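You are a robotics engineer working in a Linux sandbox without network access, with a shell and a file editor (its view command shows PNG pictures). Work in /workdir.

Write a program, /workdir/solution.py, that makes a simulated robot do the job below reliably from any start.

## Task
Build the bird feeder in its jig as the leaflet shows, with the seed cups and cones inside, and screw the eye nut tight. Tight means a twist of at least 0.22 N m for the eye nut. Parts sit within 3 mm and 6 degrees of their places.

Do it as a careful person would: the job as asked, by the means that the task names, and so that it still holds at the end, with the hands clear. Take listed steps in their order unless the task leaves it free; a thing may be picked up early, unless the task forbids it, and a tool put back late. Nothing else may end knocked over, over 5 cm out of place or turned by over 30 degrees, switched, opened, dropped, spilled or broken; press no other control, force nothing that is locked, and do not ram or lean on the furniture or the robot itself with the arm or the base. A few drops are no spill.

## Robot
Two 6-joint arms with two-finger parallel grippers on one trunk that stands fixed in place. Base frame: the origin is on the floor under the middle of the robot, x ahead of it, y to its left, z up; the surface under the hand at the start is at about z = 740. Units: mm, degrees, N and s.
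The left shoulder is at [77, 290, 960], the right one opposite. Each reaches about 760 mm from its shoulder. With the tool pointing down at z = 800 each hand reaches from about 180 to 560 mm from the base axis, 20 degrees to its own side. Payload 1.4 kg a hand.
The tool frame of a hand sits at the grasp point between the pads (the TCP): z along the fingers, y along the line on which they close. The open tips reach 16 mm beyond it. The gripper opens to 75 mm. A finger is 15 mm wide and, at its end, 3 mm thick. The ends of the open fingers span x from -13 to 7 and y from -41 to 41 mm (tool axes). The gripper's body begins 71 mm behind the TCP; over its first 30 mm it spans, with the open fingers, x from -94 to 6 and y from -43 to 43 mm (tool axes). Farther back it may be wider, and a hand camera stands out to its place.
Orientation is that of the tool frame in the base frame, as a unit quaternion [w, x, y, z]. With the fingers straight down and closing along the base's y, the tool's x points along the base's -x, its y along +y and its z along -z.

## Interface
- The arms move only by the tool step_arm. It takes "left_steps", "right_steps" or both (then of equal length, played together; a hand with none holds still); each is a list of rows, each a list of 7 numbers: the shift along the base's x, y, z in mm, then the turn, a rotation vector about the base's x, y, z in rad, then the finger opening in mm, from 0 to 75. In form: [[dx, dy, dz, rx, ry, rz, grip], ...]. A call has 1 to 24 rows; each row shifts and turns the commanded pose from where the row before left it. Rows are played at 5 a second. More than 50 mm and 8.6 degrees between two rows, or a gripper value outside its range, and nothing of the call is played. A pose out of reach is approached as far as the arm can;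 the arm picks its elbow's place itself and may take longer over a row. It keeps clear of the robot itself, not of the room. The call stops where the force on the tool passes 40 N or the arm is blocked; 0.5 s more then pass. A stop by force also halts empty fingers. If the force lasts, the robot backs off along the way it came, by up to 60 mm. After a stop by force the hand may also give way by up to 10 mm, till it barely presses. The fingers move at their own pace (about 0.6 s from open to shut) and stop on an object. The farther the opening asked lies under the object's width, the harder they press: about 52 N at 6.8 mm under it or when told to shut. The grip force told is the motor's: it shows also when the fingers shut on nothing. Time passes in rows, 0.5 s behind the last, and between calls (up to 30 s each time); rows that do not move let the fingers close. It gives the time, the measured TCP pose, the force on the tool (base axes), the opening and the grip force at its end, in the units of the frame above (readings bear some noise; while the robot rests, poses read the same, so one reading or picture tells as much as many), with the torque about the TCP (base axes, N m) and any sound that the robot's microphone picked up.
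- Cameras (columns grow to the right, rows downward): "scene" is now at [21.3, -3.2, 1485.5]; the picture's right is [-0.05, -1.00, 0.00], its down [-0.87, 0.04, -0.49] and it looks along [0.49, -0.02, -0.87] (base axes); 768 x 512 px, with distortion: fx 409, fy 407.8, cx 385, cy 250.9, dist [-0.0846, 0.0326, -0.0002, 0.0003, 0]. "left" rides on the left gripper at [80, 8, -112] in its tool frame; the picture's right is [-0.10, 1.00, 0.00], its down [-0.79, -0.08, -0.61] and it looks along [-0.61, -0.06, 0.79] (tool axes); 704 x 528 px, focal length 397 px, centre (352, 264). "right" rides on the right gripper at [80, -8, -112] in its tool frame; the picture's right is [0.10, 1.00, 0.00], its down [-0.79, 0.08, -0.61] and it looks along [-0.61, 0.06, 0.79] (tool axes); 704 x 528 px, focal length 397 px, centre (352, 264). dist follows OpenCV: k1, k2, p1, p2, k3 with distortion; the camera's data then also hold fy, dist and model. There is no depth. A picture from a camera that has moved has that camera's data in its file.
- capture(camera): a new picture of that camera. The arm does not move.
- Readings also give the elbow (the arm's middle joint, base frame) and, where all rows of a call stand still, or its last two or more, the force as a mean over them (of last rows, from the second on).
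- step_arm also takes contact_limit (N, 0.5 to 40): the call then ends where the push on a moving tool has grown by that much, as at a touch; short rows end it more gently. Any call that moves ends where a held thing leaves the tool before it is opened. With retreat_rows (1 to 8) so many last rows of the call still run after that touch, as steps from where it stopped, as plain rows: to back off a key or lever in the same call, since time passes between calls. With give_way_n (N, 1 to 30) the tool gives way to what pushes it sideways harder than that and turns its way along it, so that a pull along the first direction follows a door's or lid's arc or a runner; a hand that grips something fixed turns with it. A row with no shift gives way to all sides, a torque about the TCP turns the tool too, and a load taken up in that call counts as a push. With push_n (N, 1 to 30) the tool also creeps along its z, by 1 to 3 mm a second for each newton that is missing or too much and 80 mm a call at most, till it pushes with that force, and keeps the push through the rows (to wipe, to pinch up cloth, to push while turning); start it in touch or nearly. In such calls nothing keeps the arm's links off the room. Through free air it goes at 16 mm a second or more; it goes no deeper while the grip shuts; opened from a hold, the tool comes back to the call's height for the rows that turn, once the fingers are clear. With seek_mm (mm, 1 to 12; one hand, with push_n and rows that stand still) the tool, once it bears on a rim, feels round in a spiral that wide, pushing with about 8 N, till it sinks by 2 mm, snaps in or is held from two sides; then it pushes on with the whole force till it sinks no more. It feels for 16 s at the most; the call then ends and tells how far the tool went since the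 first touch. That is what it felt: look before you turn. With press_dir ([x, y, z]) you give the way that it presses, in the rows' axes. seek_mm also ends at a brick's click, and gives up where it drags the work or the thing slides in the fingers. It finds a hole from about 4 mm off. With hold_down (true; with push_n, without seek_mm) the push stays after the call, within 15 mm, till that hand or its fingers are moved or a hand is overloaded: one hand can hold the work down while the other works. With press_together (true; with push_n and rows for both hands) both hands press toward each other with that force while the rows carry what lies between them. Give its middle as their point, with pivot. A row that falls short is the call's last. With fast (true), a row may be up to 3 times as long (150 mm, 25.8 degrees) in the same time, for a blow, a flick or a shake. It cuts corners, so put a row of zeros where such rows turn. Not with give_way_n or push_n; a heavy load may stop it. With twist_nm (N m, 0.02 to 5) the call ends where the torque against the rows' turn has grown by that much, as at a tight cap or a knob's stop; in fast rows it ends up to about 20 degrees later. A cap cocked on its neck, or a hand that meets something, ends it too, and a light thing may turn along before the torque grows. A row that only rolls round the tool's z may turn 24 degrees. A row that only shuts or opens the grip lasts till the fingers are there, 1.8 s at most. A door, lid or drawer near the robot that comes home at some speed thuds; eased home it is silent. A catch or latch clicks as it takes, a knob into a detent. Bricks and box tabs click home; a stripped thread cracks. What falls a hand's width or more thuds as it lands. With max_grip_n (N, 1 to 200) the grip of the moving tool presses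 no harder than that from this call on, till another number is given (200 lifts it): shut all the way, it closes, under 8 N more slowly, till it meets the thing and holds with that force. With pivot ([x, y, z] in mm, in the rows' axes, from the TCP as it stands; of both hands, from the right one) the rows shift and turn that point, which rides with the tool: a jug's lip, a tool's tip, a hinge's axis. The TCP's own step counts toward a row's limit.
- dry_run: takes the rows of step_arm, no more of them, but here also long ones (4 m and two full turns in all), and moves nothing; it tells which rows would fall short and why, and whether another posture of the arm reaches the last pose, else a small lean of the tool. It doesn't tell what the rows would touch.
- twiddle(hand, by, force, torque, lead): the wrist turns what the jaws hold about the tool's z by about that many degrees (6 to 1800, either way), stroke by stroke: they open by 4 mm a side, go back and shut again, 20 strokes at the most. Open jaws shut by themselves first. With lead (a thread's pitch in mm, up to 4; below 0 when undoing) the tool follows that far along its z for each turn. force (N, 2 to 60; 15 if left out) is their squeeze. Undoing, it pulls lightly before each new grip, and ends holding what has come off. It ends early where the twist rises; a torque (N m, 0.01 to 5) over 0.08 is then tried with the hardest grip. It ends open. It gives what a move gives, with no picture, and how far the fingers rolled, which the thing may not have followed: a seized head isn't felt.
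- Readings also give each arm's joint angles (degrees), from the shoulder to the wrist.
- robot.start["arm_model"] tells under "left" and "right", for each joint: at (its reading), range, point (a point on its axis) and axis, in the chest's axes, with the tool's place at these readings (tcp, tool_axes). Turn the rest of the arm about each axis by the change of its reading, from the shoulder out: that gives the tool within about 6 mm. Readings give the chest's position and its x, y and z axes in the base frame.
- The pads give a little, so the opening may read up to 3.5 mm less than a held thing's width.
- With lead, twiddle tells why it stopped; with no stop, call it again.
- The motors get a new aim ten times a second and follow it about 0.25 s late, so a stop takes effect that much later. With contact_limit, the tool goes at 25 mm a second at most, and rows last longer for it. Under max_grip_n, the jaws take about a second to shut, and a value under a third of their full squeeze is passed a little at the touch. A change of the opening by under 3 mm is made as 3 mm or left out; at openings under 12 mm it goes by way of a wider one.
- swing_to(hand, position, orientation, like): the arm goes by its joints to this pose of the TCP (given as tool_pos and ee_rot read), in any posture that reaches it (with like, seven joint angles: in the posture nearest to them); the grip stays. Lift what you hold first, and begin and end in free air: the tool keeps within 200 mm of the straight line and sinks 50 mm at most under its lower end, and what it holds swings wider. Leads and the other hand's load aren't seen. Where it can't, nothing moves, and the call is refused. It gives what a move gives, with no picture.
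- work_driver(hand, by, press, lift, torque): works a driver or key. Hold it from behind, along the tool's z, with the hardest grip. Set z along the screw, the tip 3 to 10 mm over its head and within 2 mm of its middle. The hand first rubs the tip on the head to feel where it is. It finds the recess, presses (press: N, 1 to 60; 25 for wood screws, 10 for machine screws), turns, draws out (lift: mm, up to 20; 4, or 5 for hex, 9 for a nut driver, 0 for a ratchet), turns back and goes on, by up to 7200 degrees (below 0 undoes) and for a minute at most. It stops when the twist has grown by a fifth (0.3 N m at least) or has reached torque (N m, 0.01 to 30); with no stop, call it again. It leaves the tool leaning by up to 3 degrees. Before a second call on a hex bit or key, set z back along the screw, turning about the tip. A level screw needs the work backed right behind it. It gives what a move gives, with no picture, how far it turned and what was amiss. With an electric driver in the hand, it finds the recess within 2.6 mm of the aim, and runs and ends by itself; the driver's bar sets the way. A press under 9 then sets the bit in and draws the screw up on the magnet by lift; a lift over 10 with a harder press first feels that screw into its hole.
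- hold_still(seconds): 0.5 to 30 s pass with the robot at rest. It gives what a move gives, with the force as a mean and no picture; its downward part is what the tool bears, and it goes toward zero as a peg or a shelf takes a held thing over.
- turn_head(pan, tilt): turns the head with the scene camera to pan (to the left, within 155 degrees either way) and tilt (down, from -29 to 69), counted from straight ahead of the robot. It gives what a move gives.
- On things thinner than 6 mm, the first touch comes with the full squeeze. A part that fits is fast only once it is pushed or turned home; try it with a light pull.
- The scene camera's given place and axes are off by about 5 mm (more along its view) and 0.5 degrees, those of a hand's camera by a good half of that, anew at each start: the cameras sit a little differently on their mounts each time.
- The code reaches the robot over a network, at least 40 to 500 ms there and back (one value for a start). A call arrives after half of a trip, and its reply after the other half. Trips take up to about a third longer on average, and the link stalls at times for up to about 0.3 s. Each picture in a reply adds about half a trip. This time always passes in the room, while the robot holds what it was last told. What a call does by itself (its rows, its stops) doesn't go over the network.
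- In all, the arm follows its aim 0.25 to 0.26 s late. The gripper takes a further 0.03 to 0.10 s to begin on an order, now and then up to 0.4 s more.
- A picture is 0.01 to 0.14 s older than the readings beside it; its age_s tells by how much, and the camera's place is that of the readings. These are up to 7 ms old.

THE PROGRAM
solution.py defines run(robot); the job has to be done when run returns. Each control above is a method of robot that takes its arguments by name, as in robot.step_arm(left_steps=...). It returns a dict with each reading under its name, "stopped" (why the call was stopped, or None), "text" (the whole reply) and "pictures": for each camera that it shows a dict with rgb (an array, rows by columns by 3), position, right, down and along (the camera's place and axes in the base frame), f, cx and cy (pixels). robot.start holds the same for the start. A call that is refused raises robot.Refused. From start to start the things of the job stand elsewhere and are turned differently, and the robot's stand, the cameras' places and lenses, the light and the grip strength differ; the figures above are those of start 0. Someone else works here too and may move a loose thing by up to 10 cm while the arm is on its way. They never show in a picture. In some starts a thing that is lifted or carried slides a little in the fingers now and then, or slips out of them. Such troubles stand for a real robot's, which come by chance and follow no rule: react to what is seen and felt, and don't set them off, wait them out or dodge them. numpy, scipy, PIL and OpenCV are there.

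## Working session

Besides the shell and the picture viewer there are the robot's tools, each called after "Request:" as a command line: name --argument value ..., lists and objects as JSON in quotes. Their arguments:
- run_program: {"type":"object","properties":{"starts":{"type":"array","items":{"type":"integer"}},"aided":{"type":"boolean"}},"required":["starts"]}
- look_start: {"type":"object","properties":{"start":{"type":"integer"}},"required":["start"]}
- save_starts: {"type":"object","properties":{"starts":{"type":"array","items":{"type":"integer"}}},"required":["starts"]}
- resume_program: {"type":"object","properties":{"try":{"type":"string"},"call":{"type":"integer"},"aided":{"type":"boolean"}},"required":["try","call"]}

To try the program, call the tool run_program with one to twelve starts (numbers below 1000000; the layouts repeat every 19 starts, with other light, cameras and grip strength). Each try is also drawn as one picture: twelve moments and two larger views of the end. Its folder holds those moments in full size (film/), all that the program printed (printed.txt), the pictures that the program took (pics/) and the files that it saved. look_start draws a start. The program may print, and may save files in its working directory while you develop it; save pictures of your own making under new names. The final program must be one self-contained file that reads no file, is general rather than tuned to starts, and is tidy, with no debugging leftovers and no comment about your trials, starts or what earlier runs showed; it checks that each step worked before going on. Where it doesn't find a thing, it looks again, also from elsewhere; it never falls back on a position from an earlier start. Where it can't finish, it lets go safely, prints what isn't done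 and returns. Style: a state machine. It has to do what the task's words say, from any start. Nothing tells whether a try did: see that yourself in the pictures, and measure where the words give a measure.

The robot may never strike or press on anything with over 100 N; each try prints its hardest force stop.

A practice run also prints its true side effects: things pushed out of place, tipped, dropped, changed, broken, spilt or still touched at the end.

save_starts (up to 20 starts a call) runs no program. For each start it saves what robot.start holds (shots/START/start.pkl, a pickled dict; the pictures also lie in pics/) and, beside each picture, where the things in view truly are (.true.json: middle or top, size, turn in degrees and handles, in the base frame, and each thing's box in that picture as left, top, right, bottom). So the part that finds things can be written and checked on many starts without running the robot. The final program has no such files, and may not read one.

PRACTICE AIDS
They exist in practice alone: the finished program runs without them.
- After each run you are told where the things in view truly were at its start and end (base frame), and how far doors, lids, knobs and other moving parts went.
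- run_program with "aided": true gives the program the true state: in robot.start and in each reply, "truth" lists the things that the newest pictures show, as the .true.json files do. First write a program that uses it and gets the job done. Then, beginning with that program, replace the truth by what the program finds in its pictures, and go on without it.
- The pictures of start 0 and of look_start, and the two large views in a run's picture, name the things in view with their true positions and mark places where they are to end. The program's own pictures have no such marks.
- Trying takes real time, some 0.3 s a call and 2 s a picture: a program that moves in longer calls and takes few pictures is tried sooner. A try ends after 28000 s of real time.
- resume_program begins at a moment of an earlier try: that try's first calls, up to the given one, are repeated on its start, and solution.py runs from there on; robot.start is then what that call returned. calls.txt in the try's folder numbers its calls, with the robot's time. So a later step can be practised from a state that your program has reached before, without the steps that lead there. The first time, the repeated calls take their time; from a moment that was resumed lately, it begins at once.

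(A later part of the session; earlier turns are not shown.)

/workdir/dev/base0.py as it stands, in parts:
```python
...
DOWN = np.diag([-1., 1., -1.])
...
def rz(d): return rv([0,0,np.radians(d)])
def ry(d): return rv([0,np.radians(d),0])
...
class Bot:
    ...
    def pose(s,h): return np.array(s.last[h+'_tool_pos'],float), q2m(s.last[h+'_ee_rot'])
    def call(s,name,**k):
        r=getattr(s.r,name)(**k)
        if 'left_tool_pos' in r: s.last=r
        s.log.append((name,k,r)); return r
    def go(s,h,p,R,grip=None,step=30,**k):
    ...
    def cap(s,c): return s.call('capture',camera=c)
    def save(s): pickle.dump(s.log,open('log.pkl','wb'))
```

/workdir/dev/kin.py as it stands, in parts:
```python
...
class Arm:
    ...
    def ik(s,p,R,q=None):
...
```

```bash
cd /workdir; cat > dev/cam.py <<'EOF'
import numpy as np, cv2
def ray(c,uv):
    uv=np.atleast_2d(np.array(uv,float))
    K=np.array([[c['f'],0,c['cx']],[0,c.get('fy',c['f']),c['cy']],[0,0,1]])
    n=cv2.undistortPoints(uv[:,None],K,np.array(c.get('dist',np.zeros(5)),float))[:,0]
    return n[:,:1]*np.array(c['right'])+n[:,1:]*np.array(c['down'])+np.array(c['along'])
def onz(c,uv,z):
    d=ray(c,uv); p=np.array(c['position']); return p+d*((z-p[2])/d[:,2])[:,None]
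def proj(c,P):
    P=np.atleast_2d(P)-np.array(c['position'])
    x=P@np.array(c['right']);y=P@np.array(c['down']);z=P@np.array(c['along'])
    x=x/z;y=y/z
    k=np.array(c.get('dist',np.zeros(5))); r=x*x+y*y; g=1+k[0]*r+k[1]*r*r+k[4]*r**3
    return np.c_[c['cx']+c['f']*(x*g+2*k[2]*x*y+k[3]*(r+2*x*x)),c['cy']+c.get('fy',c['f'])*(y*g+k[2]*(r+2*y*y)+2*k[3]*x*y)]
EOF
python3 - <<'EOF'
import sys; sys.path.insert(0,'/workdir/dev')
from base0 import *; from cam import *
st=pickle.load(open('shots/7/start.pkl','rb')); c=st['pictures']['scene']
b=onz(c,[[1049-768,183],[1203-768,171]],740); print(b, np.linalg.norm(b[0]-b[1]))
for z in (880,900,920,940,960):
    t=onz(c,[[1020-768,58],[1209-768,47]],z); print(z,t.ravel(),np.linalg.norm(t[0]-t[1]),np.linalg.norm(t[0]-b[0]))
for s in range(19):
    st=pickle.load(open(f'shots/{s}/start.pkl','rb'))
    print(s,st['left_tool_pos'],st['right_tool_pos'],st['head pan, tilt'],[(round(p['f']),round(p['cx']),round(p['cy']),p.get('dist') is not None,p['rgb'].shape[:2]) for p in st['pictures'].values()],st['pictures']['scene']['position'])
EOF
```

```text
[[ 593.07  208.06  740.  ]
 [ 583.68 -210.45  740.  ]] 418.6096529441784
880 [ 931.47  261.68  880.    912.62 -271.13  880.  ] 533.142454787226 370.12778961256265
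900 [ 900.99  252.74  900.    882.76 -262.34  900.  ] 515.3947032963065 349.87669201219956
920 [ 870.51  243.79  920.    852.91 -253.55  920.  ] 497.64695180538683 332.64276828355884
940 [ 840.03  234.84  940.    823.06 -244.76  940.  ] 479.8992003144671 318.91553063049633
960 [ 809.55  225.89  960.    793.2  -235.97  960.  ] 462.15144882354747 309.1624375168246
0 [308.9, 128.8, 980.1] [293.3, -159.7, 1031.1] [-2.7, 60.8] [(409, 385, 251, True, (512, 768)), (397, 352, 264, False, (528, 704)), (397, 352, 264, False, (528, 704))] [  21.3   -3.2 1485.5]
1 [290.8, 168.9, 1025.8] [274.1, -438.6, 1008.1] [4.0, 55.4] [(329, 385, 251, True, (512, 768)), (397, 352, 264, False, (528, 704)), (397, 352, 264, False, (528, 704))] [  27.5    5.2 1492.2]
2 [303.4, 139.9, 979.7] [304.7, -136.8, 980.0] [3.1, 62.2] [(339, 385, 251, True, (512, 768)), (397, 352, 264, False, (528, 704)), (397, 352, 264, False, (528, 704))] [  19.7    3.5 1483.9]
3 [264.2, 450.9, 1022.0] [252.0, -468.6, 977.9] [-4.1, 57.8] [(437, 385, 251, True, (512, 768)), (397, 352, 264, False, (528, 704)), (397, 352, 264, False, (528, 704))] [  25.1   -5.1 1488.9]
4 [279.3, 430.4, 978.4] [295.2, -158.0, 979.8] [1.0, 60.0] [(342, 385, 251, True, (512, 768)), (397, 352, 264, False, (528, 704)), (397, 352, 264, False, (528, 704))] [  22.4    1.2 1486.5]
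5 [276.1, 285.7, 1026.6] [271.6, -30.1, 980.1] [9.5, 62.9] [(333, 385, 251, True, (512, 768)), (397, 352, 264, False, (528, 704)), (397, 352, 264, False, (528, 704))] [  18.    10.7 1483.1]
6 [316.6, 238.9, 1012.6] [301.8, -388.5, 977.0] [4.3, 60.3] [(325, 385, 251, True, (512, 768)), (397, 352, 264, False, (528, 704)), (397, 352, 264, False, (528, 704))] [  21.9    5.1 1486.1]
7 [340.2, 203.6, 979.7] [273.6, -437.4, 977.6] [-6.6, 65.0] [(339, 385, 251, True, (512, 768)), (397, 352, 264, False, (528, 704)), (397, 352, 264, False, (528, 704))] [  15.8   -7.1 1480.8]
8 [305.7, 134.2, 980.0] [246.7, -476.6, 978.1] [-6.6, 57.6] [(345, 385, 251, True, (512, 768)), (397, 352, 264, False, (528, 704)), (397, 352, 264, False, (528, 704))] [  24.8   -8.2 1489.4]
9 [308.5, 129.7, 979.9] [270.0, -441.5, 977.5] [-4.4, 60.9] [(378, 385, 251, True, (512, 768)), (397, 352, 264, False, (528, 704)), (397, 352, 264, False, (528, 704))] [  21.2   -5.1 1485.4]
10 [331.3, 217.8, 979.5] [270.0, -51.1, 979.9] [0.0, 63.2] [(320, 385, 251, True, (512, 768)), (397, 352, 264, False, (528, 704)), (397, 352, 264, False, (528, 704))] [  18.6    0.  1482.8]
11 [254.3, 99.4, 1025.1] [297.0, -153.5, 979.7] [4.0, 62.5] [(379, 385, 251, True, (512, 768)), (397, 352, 264, False, (528, 704)), (397, 352, 264, False, (528, 704))] [  19.2    4.6 1483.5]
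12 [306.2, 130.3, 980.1] [308.4, -127.5, 979.9] [-7.9, 61.5] [(357, 385, 251, True, (512, 768)), (397, 352, 264, False, (528, 704)), (397, 352, 264, False, (528, 704))] [  20.1   -9.2 1484.8]
13 [280.1, 183.3, 1014.6] [288.3, -414.9, 977.9] [9.1, 61.1] [(386, 385, 251, True, (512, 768)), (397, 352, 264, False, (528, 704)), (397, 352, 264, False, (528, 704))] [  20.3   10.7 1485.2]
14 [281.2, 430.0, 977.9] [326.4, -222.1, 979.6] [-9.5, 58.6] [(390, 385, 251, True, (512, 768)), (397, 352, 264, False, (528, 704)), (397, 352, 264, False, (528, 704))] [  23.   -11.6 1488.2]
15 [315.0, 112.6, 980.1] [300.9, -145.7, 980.1] [-1.9, 57.6] [(358, 385, 251, True, (512, 768)), (397, 352, 264, False, (528, 704)), (397, 352, 264, False, (528, 704))] [  25.3   -2.4 1489.4]
16 [297.2, 155.4, 979.6] [278.6, -431.5, 977.4] [2.2, 61.7] [(384, 385, 251, True, (512, 768)), (397, 352, 264, False, (528, 704)), (397, 352, 264, False, (528, 704))] [  20.3    2.5 1484.5]
17 [338.8, 202.4, 979.8] [313.8, -116.2, 980.0] [8.2, 65.4] [(324, 385, 251, True, (512, 768)), (397, 352, 264, False, (528, 704)), (397, 352, 264, False, (528, 704))] [  15.1    8.9 1480.4]
18 [300.2, 313.5, 979.5] [269.7, -41.3, 980.7] [6.4, 59.9] [(323, 385, 251, True, (512, 768)), (397, 352, 264, False, (528, 704)), (397, 352, 264, False, (528, 704))] [  22.1    7.7 1486.6]
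```

```bash
cd /workdir; cat dev/base0.py > solution.py; cat >> solution.py <<'EOF'
def run(robot):
    b=Bot(robot)
    O=np.array([588,0,740.]); up=np.array([.45,0,.89]); n=np.array([-.89,0,.45])
    b.go('left',[300,400,1000],DOWN)
    for h,us in(('right',(-160,-80,0)),('left',(160,80))):
        sg=1 if h=='left' else -1
        b.go(h,[450,sg*200,1000],ry(-40)@DOWN)
        for v,tl,d in((250,45,35),(185,40,35),(140,25,45)):
            for u in us:
                p=O+up*v+n*d+[0,u,0]
                b.go(h,p,rz(np.degrees(np.arctan2(u-sg*300,520))*.5)@ry(-tl)@DOWN); b.cap(h)
            b.go(h,[560,us[-1],980],ry(-40)@DOWN)
            b.go(h,[560,us[0],980],ry(-40)@DOWN)
        b.go(h,[300,sg*400,1000],DOWN)
    b.save()
EOF
```

```text
(no output)
```

Request:
run_program --starts '[7]'

```text
start 7: the program ran to its end; ended at 57 s after 47 calls; force stops 0; side effects: none; picture: runs/004_start7/film.png
truly, at the start (base frame, mm): feeder gable middle [435.0, -175.0, 811.0], turned 0.0 degrees; feeder gable middle [435.0, -225.0, 811.0], turned 0.0 degrees; side rail middle [435.0, -280.0, 771.0], turned 0.0 degrees; side rail middle [435.0, -330.0, 771.0], turned 0.0 degrees; ridge beam middle [415.0, -430.0, 760.0], turned -28.0 degrees; roof slat middle [435.0, 117.0, 759.0], turned 0.0 degrees; roof slat middle [435.0, 177.0, 759.0], turned 0.0 degrees; roof slat middle [435.0, 237.0, 759.0], turned 0.0 degrees; roof slat middle [435.0, 297.0, 759.0], turned 0.0 degrees; ridge board middle [332.0, 449.0, 748.0], turned -178.0 degrees; perch middle [267.0, 117.0, 761.0], turned -90.0 degrees; perch middle [267.0, 159.0, 761.0], turned -90.0 degrees; perch middle [267.0, 201.0, 761.0], turned -90.0 degrees; perch middle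 [267.0, 243.0, 761.0], turned -90.0 degrees; seed cup middle [189.0, 348.0, 760.0], turned 17.0 degrees; seeded cone middle [207.0, -416.0, 775.0], turned 2.0 degrees
truly, at the end (base frame, mm): feeder gable middle [435.0, -175.0, 811.0], turned 0.0 degrees; feeder gable middle [435.0, -225.0, 811.0], turned 0.0 degrees; side rail middle [435.0, -280.0, 771.0], turned 0.0 degrees; side rail middle [435.0, -330.0, 771.0], turned 0.0 degrees; ridge beam middle [415.0, -430.0, 760.0], turned -28.0 degrees; roof slat middle [435.0, 117.0, 759.0], turned 0.0 degrees; roof slat middle [435.0, 177.0, 759.0], turned 0.0 degrees; roof slat middle [435.0, 237.0, 759.0], turned 0.0 degrees; roof slat middle [435.0, 297.0, 759.0], turned 0.0 degrees; ridge board middle [332.0, 449.0, 748.0], turned -178.0 degrees; perch middle [267.0, 117.0, 761.0], turned -90.0 degrees; perch middle [267.0, 159.0, 761.0], turned -90.0 degrees; perch middle [267.0, 201.0, 761.0], turned -90.0 degrees; perch middle [267.0, 243.0, 761.0], turned -90.0 degrees; seed cup middle [189.0, 348.0, 760.0], turned 17.0 degrees; seeded cone middle [207.0, -416.0, 775.0], turned 2.0 degrees
.9, -0.2, -0.5] None [] 14.8
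right to [640.1 -80.  920.4] err [  -1.3 -141.6    1.9] [-0.15 -1.17 -5.71] F [-3.8, -0.1, -0.5] None [] 16.3
right to [640.1   0.  920.4] err [  -2.  -141.7    3.1] [-0.02 -1.24 -5.78] F [-3.4, -1.4, -0.5] None [] 17.8
right to [560   0 980] err [  -0.9 -142.3   -3.7] [-0.19 -0.53 -4.83] F [2.3, 0.5, 0.4] None [] 19.6
right to [ 560 -160  980] err [  -6.  -146.2   -4.1] [-0.44  0.51 -7.85] F [3.2, 0.9, 0.9] None [] 21.5
right to [ 610.95 -160.    884.85] err [   1.55 -145.9     1.25] [-2.12 -2.44 -7.33] F [-2.5, 0.1, -1.4] None [] 23.0
right to [610.95 -80.   884.85] err [  -1.75 -142.3     1.05] [-1.58 -1.32 -5.39] F [-2.5, 0.4, 0.1] None [] 24.6
right to [610.95   0.   884.85] err [  -0.15 -142.4     0.85] [-1.25 -1.99 -5.56] F [-2.4, -1.1, -1.0] None [] 26.1
right to [560   0 980] err [  -5.7 -142.6   -3.6] [-0.84  1.17 -5.06] F [2.1, 1.4, 1.3] None [] 27.8
right to [ 560 -160  980] err [  -5.4 -144.1   -5.3] [-0.76  0.88 -7.97] F [3.2, -0.5, 1.1] None [] 29.7
right to [ 300 -400 1000] err [   1.4 -143.8   -1.8] [-4.7  -1.49 -6.19] F [-1.6, 1.1, -1.1] None [] 32.8
left to [ 450  200 1000] err [-5.8  1.5 -1.6] [ 0.15  1.72 -1.41] F [-1.0, 0.2, 0.6] None [] 35.3
left to [669.35 160.   978.25] err [ 4.35 -1.    5.95] [-0.65 -1.72  0.73] F [-3.2, 0.5, -0.4] None [] 37.7
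left to [669.35  80.   978.25] err [ 1.35 77.1   4.55] [-0.58 -1.09  4.2 ] F [-2.3, -0.1, -0.1] None [] 38.9
left to [560  80 980] err [-3.2 75.7 -4.8] [0.88 1.1  2.27] F [2.2, -0.7, 0.4] None [] 40.7
left to [560 160 980] err [-3.4 77.7 -4. ] [0.73 0.95 5.02] F [3.6, 0.0, 0.7] None [] 41.9
left to [640.1 160.  920.4] err [-5.5 78.4 -1.1] [0.53 0.34 4.79] F [-2.4, -0.3, 0.2] None [] 43.4
left to [640.1  80.  920.4] err [ 0.6 74.3  3.4] [-0.1  -1.23  2.68] F [-4.6, 1.0, -1.3] None [] 45.0
left to [560  80 980] err [ 2.6 74.3 -1.1] [ 0.01 -0.39  2.32] F [1.7, -1.6, -0.1] None [] 46.8
left to [560 160 980] err [-3.6 78.5 -5.7] [0.52 1.17 4.95] F [3.4, -0.8, -0.2] None [] 48.0
left to [610.95 160.   884.85] err [ 4.75 75.2   1.15] [ 0.95 -2.14  4.72] F [-3.4, 0.4, 0.3] None [] 49.5
left to [610.95  80.   884.85] err [ 5.45 74.5   3.05] [ 0.37 -1.72  2.65] F [-1.6, 0.4, 0.1] None [] 51.1
left to [560  80 980] err [-4.  76.8 -5.4] [0.48 1.57 2.37] F [2.3, -0.9, 1.7] None [] 52.9
left to [560 160 980] err [-4.4 78.5 -4.9] [0.52 0.95 4.94] F [3.2, -0.8, 0.3] None [] 54.1
left to [ 300  400 1000] err [ 0.5 74.6 -1.1] [ 2.41 -1.26  3.9 ] F [-2.1, -0.3, -0.3] None [] 57.2
```

```bash
cd /workdir; python3 - <<'EOF'
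import cv2,glob,numpy as np
fs=sorted(glob.glob('runs/004_start7/pics/*_right.png'))[1:]+sorted(glob.glob('runs/004_start7/pics/*_left.png'))[1:]
ims=[cv2.resize(cv2.imread(f)[::-1,::-1][150:],None,fx=.5,fy=.5,interpolation=cv2.INTER_AREA) for f in fs]
for i,f in zip(ims,fs): cv2.putText(i,f[-13:-4],(5,20),0,.6,(0,255,255),1)
cv2.imwrite('pics/m.png',np.vstack([np.hstack(ims[i:i+3]) for i in range(0,15,3)]))
EOF
```

```text
(no output)
```

View /workdir/pics/m.png

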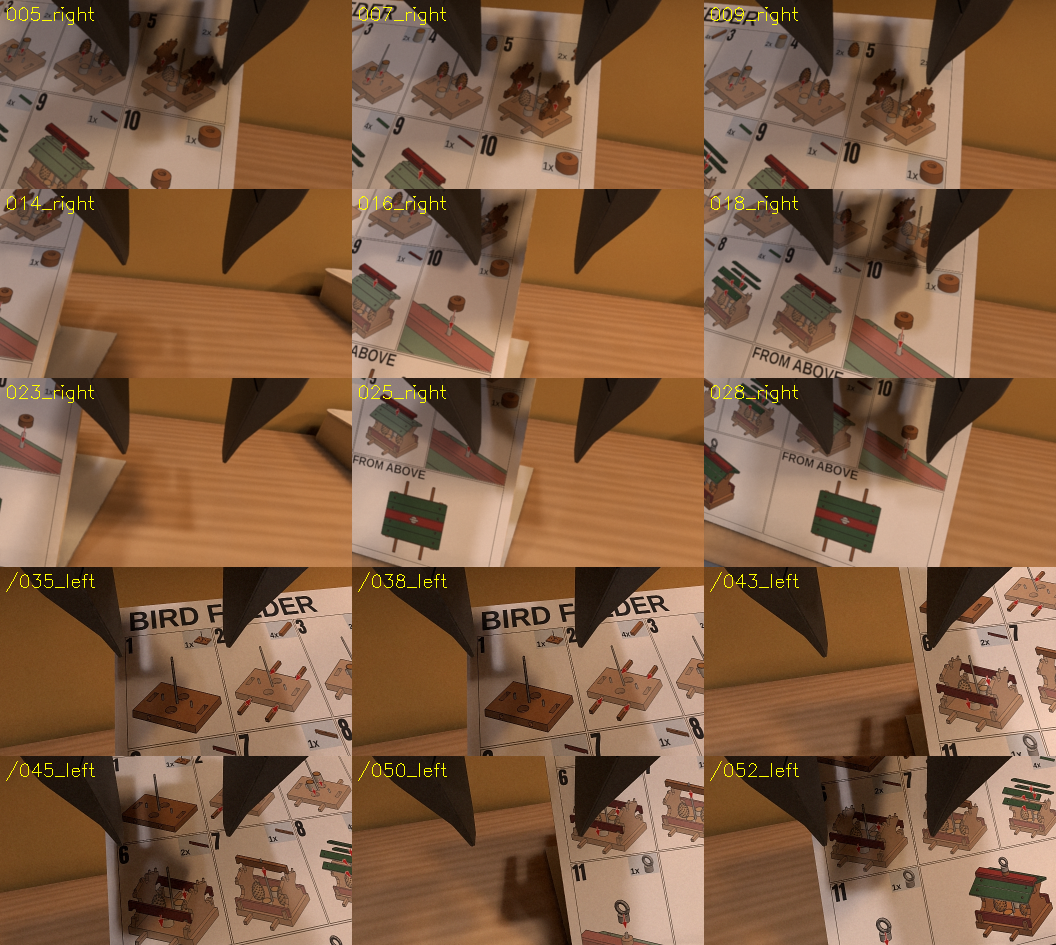

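```bash
cd /workdir; python3 - <<'EOF'
import cv2,glob,numpy as np
def cr(f,x0,y0,x1,y1,s=2.6):
    im=cv2.imread(f'runs/004_start7/pics/{f}.png')[::-1,::-1][150:]
    im=im[y0:y1,x0:x1].astype(np.float32); im=im/np.percentile(im.reshape(-1,3),97,axis=0)*250
    im=cv2.resize(im,None,fx=s,fy=s,interpolation=cv2.INTER_CUBIC)
    return np.clip(im,0,255).astype(np.uint8)
cv2.imwrite('pics/a.png',np.vstack([cr('035_left',230,100,704,350),cr('007_right',0,60,474,310)]))
cv2.imwrite('pics/b.png',np.vstack([cr('045_left',230,128,704,378),cr('018_right',0,100,474,350)]))
cv2.imwrite('pics/c.png',np.vstack([cr('052_left',230,128,704,378),cr('043_left',230,70,704,320)]))
EOF
```

```text
(no output)
```

View /workdir/pics/a.png

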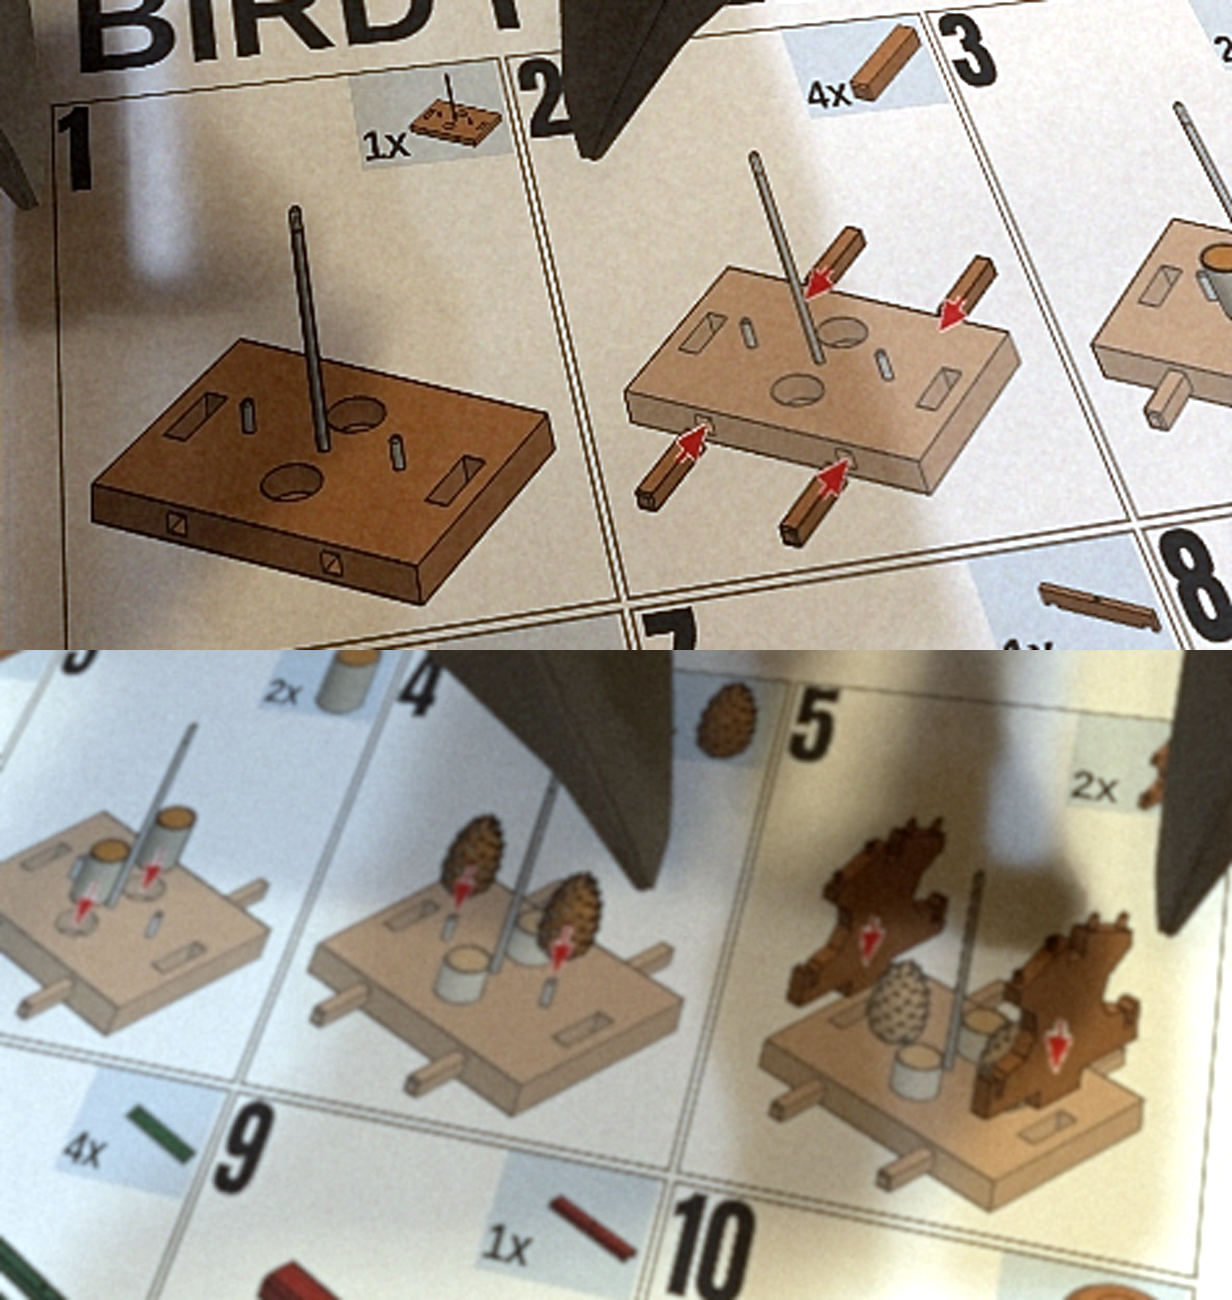

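View /workdir/pics/b.png

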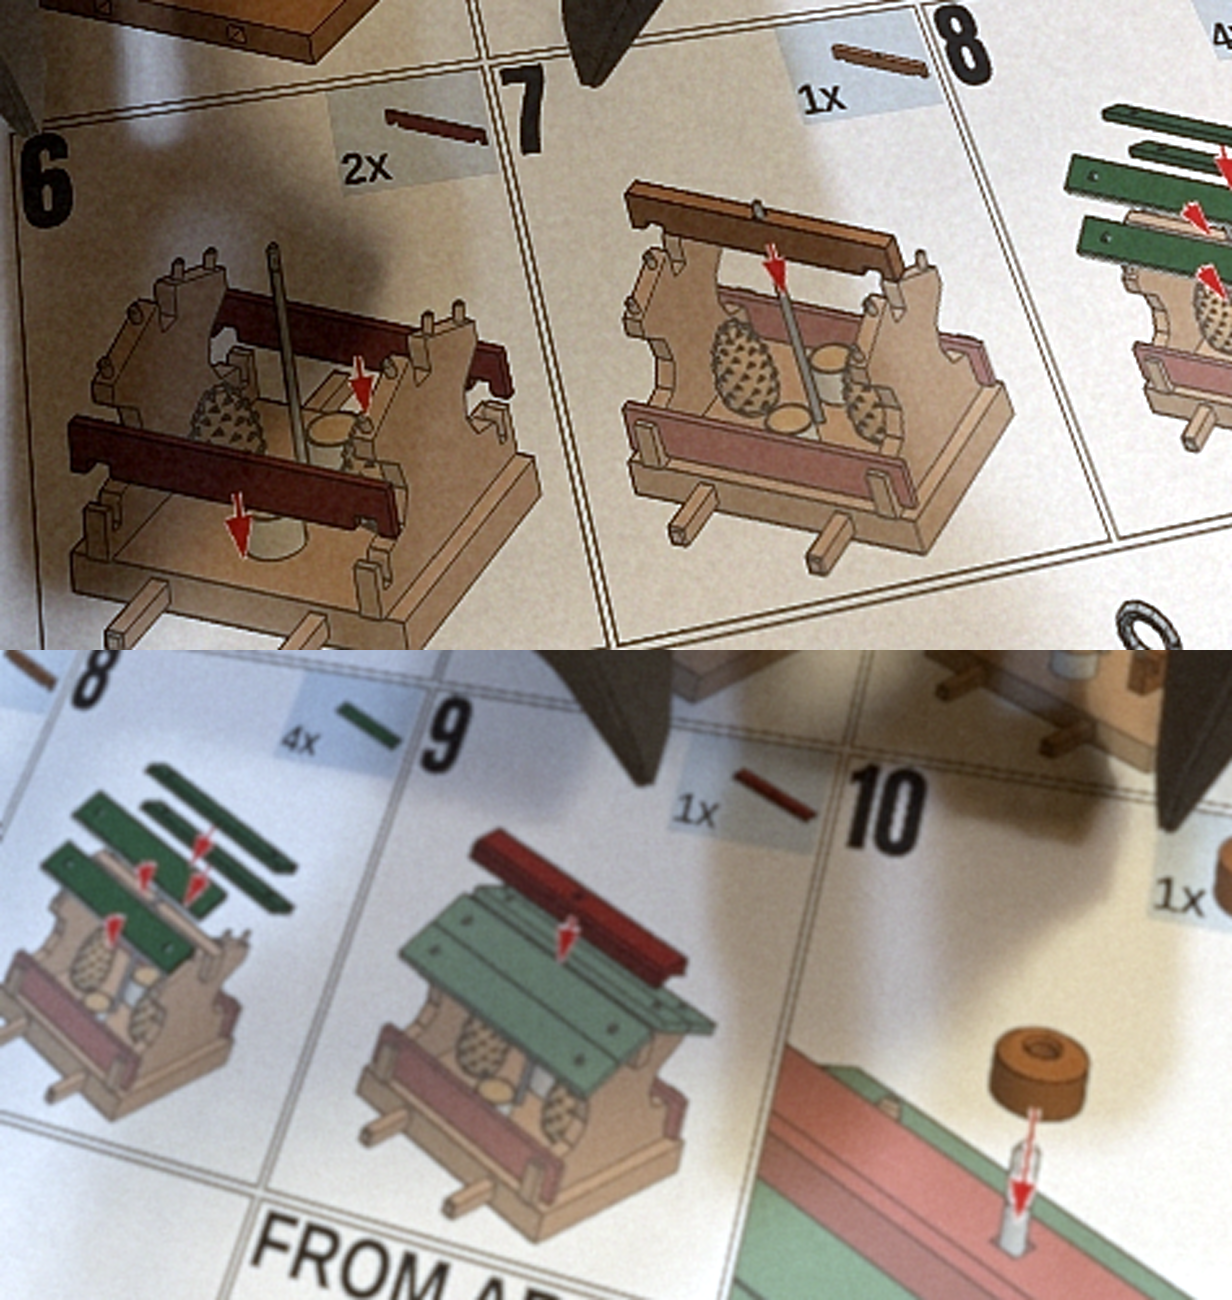

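View /workdir/pics/c.png

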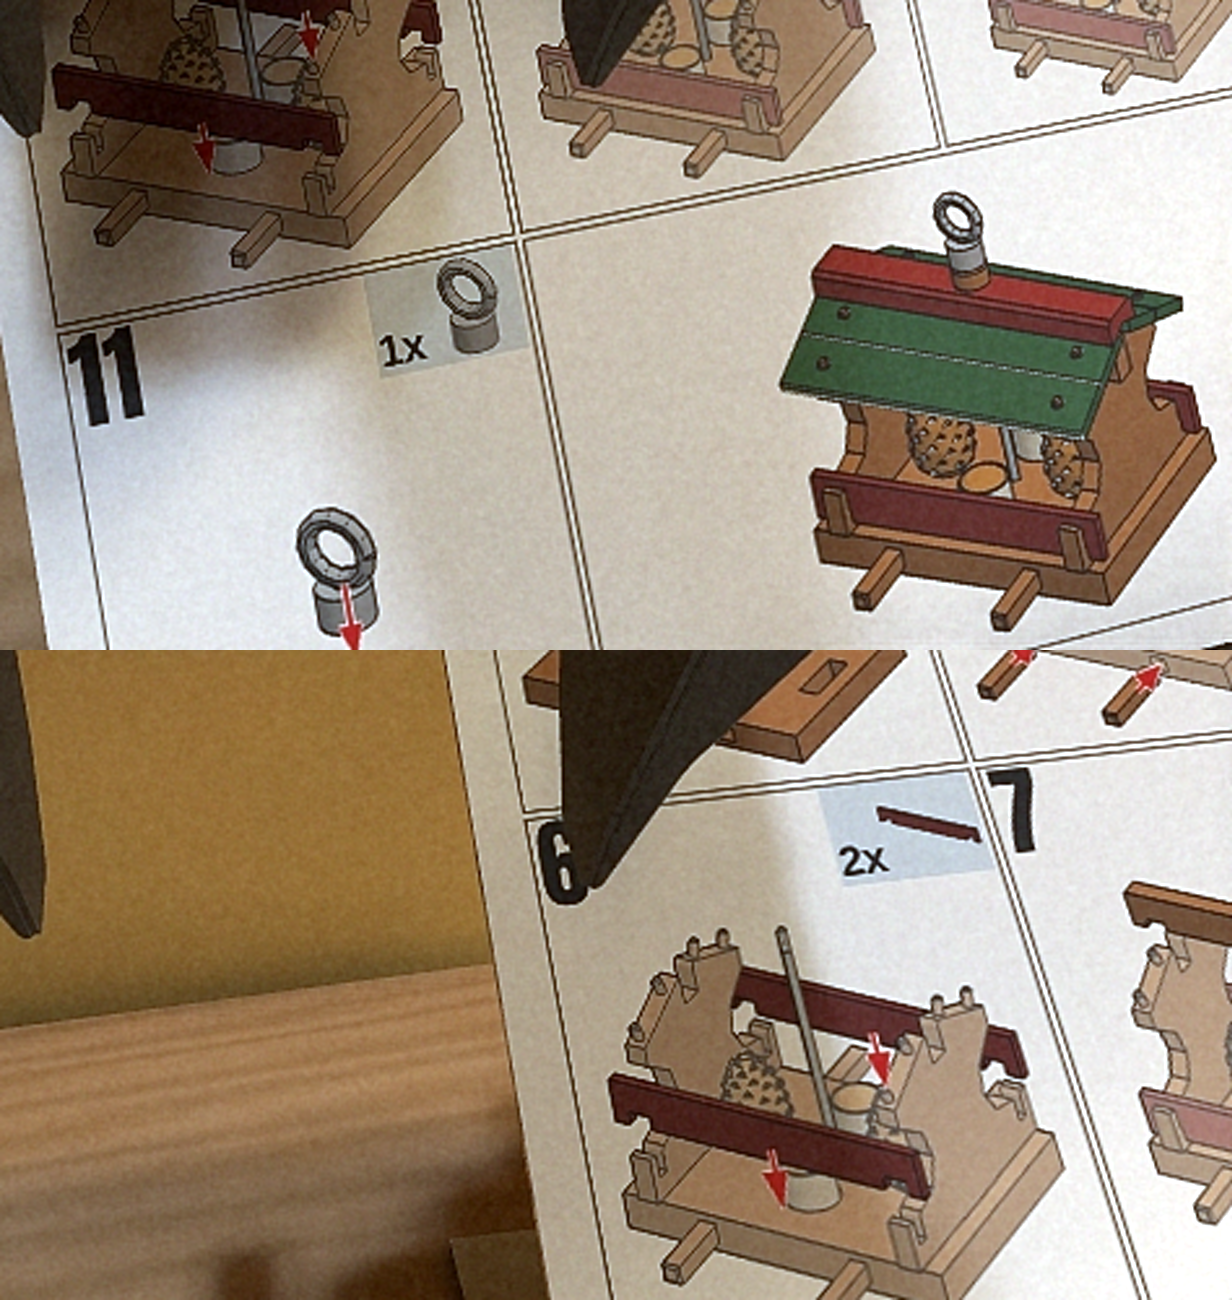

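```bash
cd /workdir
cat > dev/base1.py <<'EOF'
class Bot2(Bot):
    def __init__(s,robot):
        super().__init__(robot); s.arm={h:Arm(robot.start,h) for h in('left','right')}
    def q(s,h): return np.array(s.last[h+'_joint angles'])[[0,1,3,4,5,6]]
    def go(s,h,p,R,grip=None,step=30,**k):
        q,e=s.arm[h].ik(np.array(p,float),R,s.q(h))
        if e>1 or q[2]<22: print('UNREACH',h,p,q,e); return None
        if grip is not None: s.grip[h]=grip
        p0,R0=s.cmd[h]
        d=np.array(p,float)-p0; w=Rot.from_matrix(R@R0.T).as_rotvec()
        n=int(max(1,np.ceil(np.linalg.norm(d)/step),np.ceil(np.linalg.norm(w)/0.13)))
        rows=[[*(d/n),*(w/n),s.grip[h]]]*n
        for i in range(0,n,24):
            r=s.call('step_arm',**{h+'_steps':[[float(x) for x in q] for q in rows[i:i+24]]},**k)
        s.cmd[h]=(np.array(p,float),R); r['cmd']=s.cmd[h]; r['hand']=h
        pm,Rm=s.pose(h)
        print(h,np.array(p),'err',pm-p,'dq',s.arm[h].ik(pm,Rm,q)[0]-q,'F',r[h+'_wrist_force'],r['stopped'],'OUT' if 'out of reach' in r['text'] else '')
        return r
    def look(s,h,pt,R,dist,ang=17,grip=None):
        """put pt at ang degrees off the tool axis, dist from the camera"""
        c=np.array([80,8 if h=='left' else -8,-112.]); a=np.radians(ang)
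        t=c+dist*np.array([-np.sin(a),0,np.cos(a)]); t[1]=0
        if s.go(h,np.array(pt)-R@t,R,grip) is not None: s.cap(h)
EOF
cat dev/base0.py dev/kin.py dev/base1.py > solution.py; cat >> solution.py <<'EOF'
def run(robot):
    b=Bot2(robot)
    J=np.array([435,0,0.])
    b.go('left',[300,400,1000],DOWN)
    h='right'
    b.go(h,[300,-200,1000],DOWN)
    b.look(h,J+[0,0,780],ry(-15)@DOWN,320)
    b.look(h,J+[0,0,780],rz(60)@ry(-10)@DOWN,320)
    b.look(h,J+[0,0,780],rz(90)@ry(-30)@DOWN,320)
    b.look(h,J+[-60,0,770],rz(20)@ry(-25)@DOWN,250)
    b.go(h,[300,-40,900],ry(-30)@DOWN)
    b.look(h,J+[-70,0,770],ry(-40)@DOWN,210)
    b.look(h,J+[-70,-40,770],rz(20)@ry(-40)@DOWN,190)
    b.go(h,[300,-200,980],DOWN)
    b.look(h,J+[0,-225,810],rz(0)@ry(-10)@DOWN,260)
    b.go(h,[435,-300,960],rz(70)@DOWN)
    b.look(h,J+[0,-225,810],rz(80)@ry(-25)@DOWN,270)
    b.look(h,J+[0,-225,820],rz(70)@ry(-40)@DOWN,260)
    b.look(h,J+[0,-330,770],rz(70)@ry(-25)@DOWN,260)
    b.go(h,[435,-400,950],rz(0)@DOWN)
    b.look(h,J+[0,-330,770],rz(0)@ry(-10)@DOWN,260)
    b.look(h,[415,-430,760],rz(50)@ry(-25)@DOWN,250)
    b.look(h,[415,-430,760],rz(-30)@ry(-5)@DOWN,250)
    b.look(h,[300,-330,760],rz(0)@ry(-5)@DOWN,250)
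    b.look(h,[290,-385,760],rz(0)@ry(-15)@DOWN,180)
    b.look(h,[290,-290,760],rz(0)@ry(-15)@DOWN,180)
    b.look(h,[280,-120,770],rz(20)@ry(-15)@DOWN,200)
    b.go(h,[300,-400,1000],DOWN)
    h='left'
    b.go(h,[300,200,1000],DOWN)
    b.look(h,J+[0,0,780],rz(-30)@ry(-15)@DOWN,320)
    b.look(h,J+[0,0,780],rz(-90)@ry(-30)@DOWN,320)
    b.look(h,J+[0,-175,820],rz(-85)@ry(-50)@DOWN,380)
    b.go(h,[435,150,950],rz(-60)@ry(-20)@DOWN)
    b.look(h,J+[0,200,760],rz(-80)@ry(-10)@DOWN,280)
    b.look(h,J+[0,200,760],rz(0)@ry(-10)@DOWN,300)
    b.look(h,J+[-70,150,760],rz(0)@ry(-30)@DOWN,190)
    b.look(h,[267,180,760],rz(0)@ry(-10)@DOWN,200)
    b.look(h,[267,180,760],rz(-70)@ry(-20)@DOWN,200)
    b.go(h,[300,350,900],rz(-60)@DOWN)
    b.look(h,[332,449,750],rz(-60)@ry(-10)@DOWN,260)
    b.look(h,[240,449,750],rz(20)@ry(-20)@DOWN,200)
    b.look(h,[370,360,770],rz(0)@ry(-20)@DOWN,200)
    b.go(h,[300,300,900],DOWN)
    for ax in range(3):
        for d in (2,4,6,8,6,4,2,0,-2,-4,-6,-8,0):
            p=np.array([300,300,900.]); p[ax]+=d; b.go(h,p,DOWN)
    b.save()
EOF
```

```text
(no output)
```

Request:
run_program --starts '[7]'

```text
start 7: the program ran to its end; ended at 119 s after 106 calls; force stops 0; side effects: none; picture: runs/005_start7/film.png
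truly, at the start (base frame, mm): feeder gable middle [435.0, -175.0, 811.0], turned 0.0 degrees; feeder gable middle [435.0, -225.0, 811.0], turned 0.0 degrees; side rail middle [435.0, -280.0, 771.0], turned 0.0 degrees; side rail middle [435.0, -330.0, 771.0], turned 0.0 degrees; ridge beam middle [415.0, -430.0, 760.0], turned -28.0 degrees; roof slat middle [435.0, 117.0, 759.0], turned 0.0 degrees; roof slat middle [435.0, 177.0, 759.0], turned 0.0 degrees; roof slat middle [435.0, 237.0, 759.0], turned 0.0 degrees; roof slat middle [435.0, 297.0, 759.0], turned 0.0 degrees; ridge board middle [332.0, 449.0, 748.0], turned -178.0 degrees; perch middle [267.0, 117.0, 761.0], turned -90.0 degrees; perch middle [267.0, 159.0, 761.0], turned -90.0 degrees; perch middle [267.0, 201.0, 761.0], turned -90.0 degrees; perch middle [267.0, 243.0, 761.0], turned -90.0 degrees; seed cup middle [189.0, 348.0, 760.0], turned 17.0 degrees; seeded cone middle [207.0, -416.0, 775.0], turned 2.0 degrees
truly, at the end (base frame, mm): feeder gable middle [435.0, -175.0, 811.0], turned 0.0 degrees; feeder gable middle [435.0, -225.0, 811.0], turned 0.0 degrees; side rail middle [435.0, -280.0, 771.0], turned 0.0 degrees; side rail middle [435.0, -330.0, 771.0], turned 0.0 degrees; ridge beam middle [415.0, -430.0, 760.0], turned -28.0 degrees; roof slat middle [435.0, 117.0, 759.0], turned 0.0 degrees; roof slat middle [435.0, 177.0, 759.0], turned 0.0 degrees; roof slat middle [435.0, 237.0, 759.0], turned 0.0 degrees; roof slat middle [435.0, 297.0, 759.0], turned 0.0 degrees; ridge board middle [332.0, 449.0, 748.0], turned -178.0 degrees; perch middle [267.0, 117.0, 761.0], turned -90.0 degrees; perch middle [267.0, 159.0, 761.0], turned -90.0 degrees; perch middle [267.0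, 201.0, 761.0], turned -90.0 degrees; perch middle [267.0, 243.0, 761.0], turned -90.0 degrees; seed cup middle [189.0, 348.0, 760.0], turned 17.0 degrees; seeded cone middle [207.0, -416.0, 775.0], turned 2.0 degrees
err [-0.4 -1.1 -1.5] dq [-0.04 -0.07  0.42 -0.45 -0.35  0.31] F [-1.0, -0.1, 0.1] None 
left [300. 306. 900.] err [-0.1 -0.6 -1.5] dq [-0.1  -0.01  0.35 -0.44 -0.34  0.02] F [-1.9, -0.2, -0.5] None 
left [300. 304. 900.] err [ 0.  -0.5 -1.3] dq [-0.13 -0.    0.29 -0.39 -0.46 -0.36] F [-0.9, 0.2, 0.0] None 
left [300. 302. 900.] err [ 0.1  0.3 -1.2] dq [-0.17  0.01  0.25 -0.37 -0.34 -0.74] F [-0.9, -0.3, -0.3] None 
left [300. 300. 900.] err [ 0.  -0.6 -1.3] dq [ 0.01 -0.    0.29 -0.4  -0.34 -0.56] F [0.0, 0.1, -1.2] None 
left [300. 298. 900.] err [ 0.1 -0.6 -1.4] dq [ 0.01  0.02  0.29 -0.42 -0.34 -0.56] F [-1.0, 1.0, 0.7] None 
left [300. 296. 900.] err [ 0.1 -0.5 -1.4] dq [-0.01  0.02  0.29 -0.42 -0.34 -0.58] F [-0.7, 0.0, -0.3] None 
left [300. 294. 900.] err [ 0.1 -0.5 -1.4] dq [-0.01  0.02  0.29 -0.43 -0.34 -0.58] F [-0.6, -0.6, 0.5] None 
left [300. 292. 900.] err [-0.1 -0.4 -1.3] dq [-0.03 -0.03  0.32 -0.41 -0.34 -0.59] F [-1.2, 0.5, -0.1] None 
left [300. 300. 900.] err [ 0.2 -2.8 -1.2] dq [ 0.24  0.02  0.24 -0.38 -0.46  0.58] F [0.1, 0.3, 0.0] None 
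left [300. 300. 902.] err [ 0.  -2.1 -2.8] dq [ 0.1   0.1   0.54 -0.75 -0.46  0.44] F [-0.1, -0.7, -1.6] None 
left [300. 300. 904.] err [ 0.  -1.7 -3.3] dq [ 0.02  0.14  0.62 -0.86 -0.46  0.36] F [0.2, -0.3, -1.3] None 
left [300. 300. 906.] err [ 0.7 -2.2 -2.7] dq [ 0.12  0.22  0.37 -0.71 -0.46  0.46] F [-0.3, -0.2, -0.7] None 
left [300. 300. 908.] err [ 0.5 -2.3 -3. ] dq [ 0.14  0.2   0.47 -0.78 -0.46  0.48] F [0.4, -0.6, -0.6] None 
left [300. 300. 906.] err [ 0.3 -1.9 -1.1] dq [ 0.13  0.03  0.21 -0.35 -0.34  0.47] F [2.0, 0.9, 0.6] None 
left [300. 300. 904.] err [-0.7 -2.3 -0.3] dq [ 0.16 -0.02  0.12  0.02 -0.46  0.39] F [0.0, 0.0, 0.5] None 
left [300. 300. 902.] err [-1.2 -1.6  0.2] dq [ 0.05 -0.16  0.15  0.12 -0.34  0.51] F [-0.1, -0.7, 0.3] None 
left [300. 300. 900.] err [-2.1 -1.2  0.3] dq [-0.03 -0.25  0.25  0.23 -0.34  0.43] F [-0.7, -0.1, 0.5] None 
left [300. 300. 898.] err [-2.2 -1.1  0.5] dq [-0.05 -0.28  0.24  0.27 -0.34  0.4 ] F [0.0, -0.5, 1.1] None 
left [300. 300. 896.] err [-1.7 -0.7  0.9] dq [-0.13 -0.32  0.16  0.27 -0.34  0.32] F [0.4, -0.5, 0.5] None 
left [300. 300. 894.] err [-1.6 -0.7  0.4] dq [-0.13 -0.15  0.12  0.26 -0.34  0.32] F [-1.1, -1.4, 0.9] None 
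left [300. 300. 892.] err [-1.3 -0.6  0.6] dq [-0.15 -0.1   0.02  0.32 -0.34  0.31] F [0.1, -0.1, 1.2] None 
left [300. 300. 900.] err [ 0.3 -0.4 -2.4] dq [-0.19 -0.08  0.6  -0.86 -0.34  0.27] F [0.4, -0.1, -1.3] None
```

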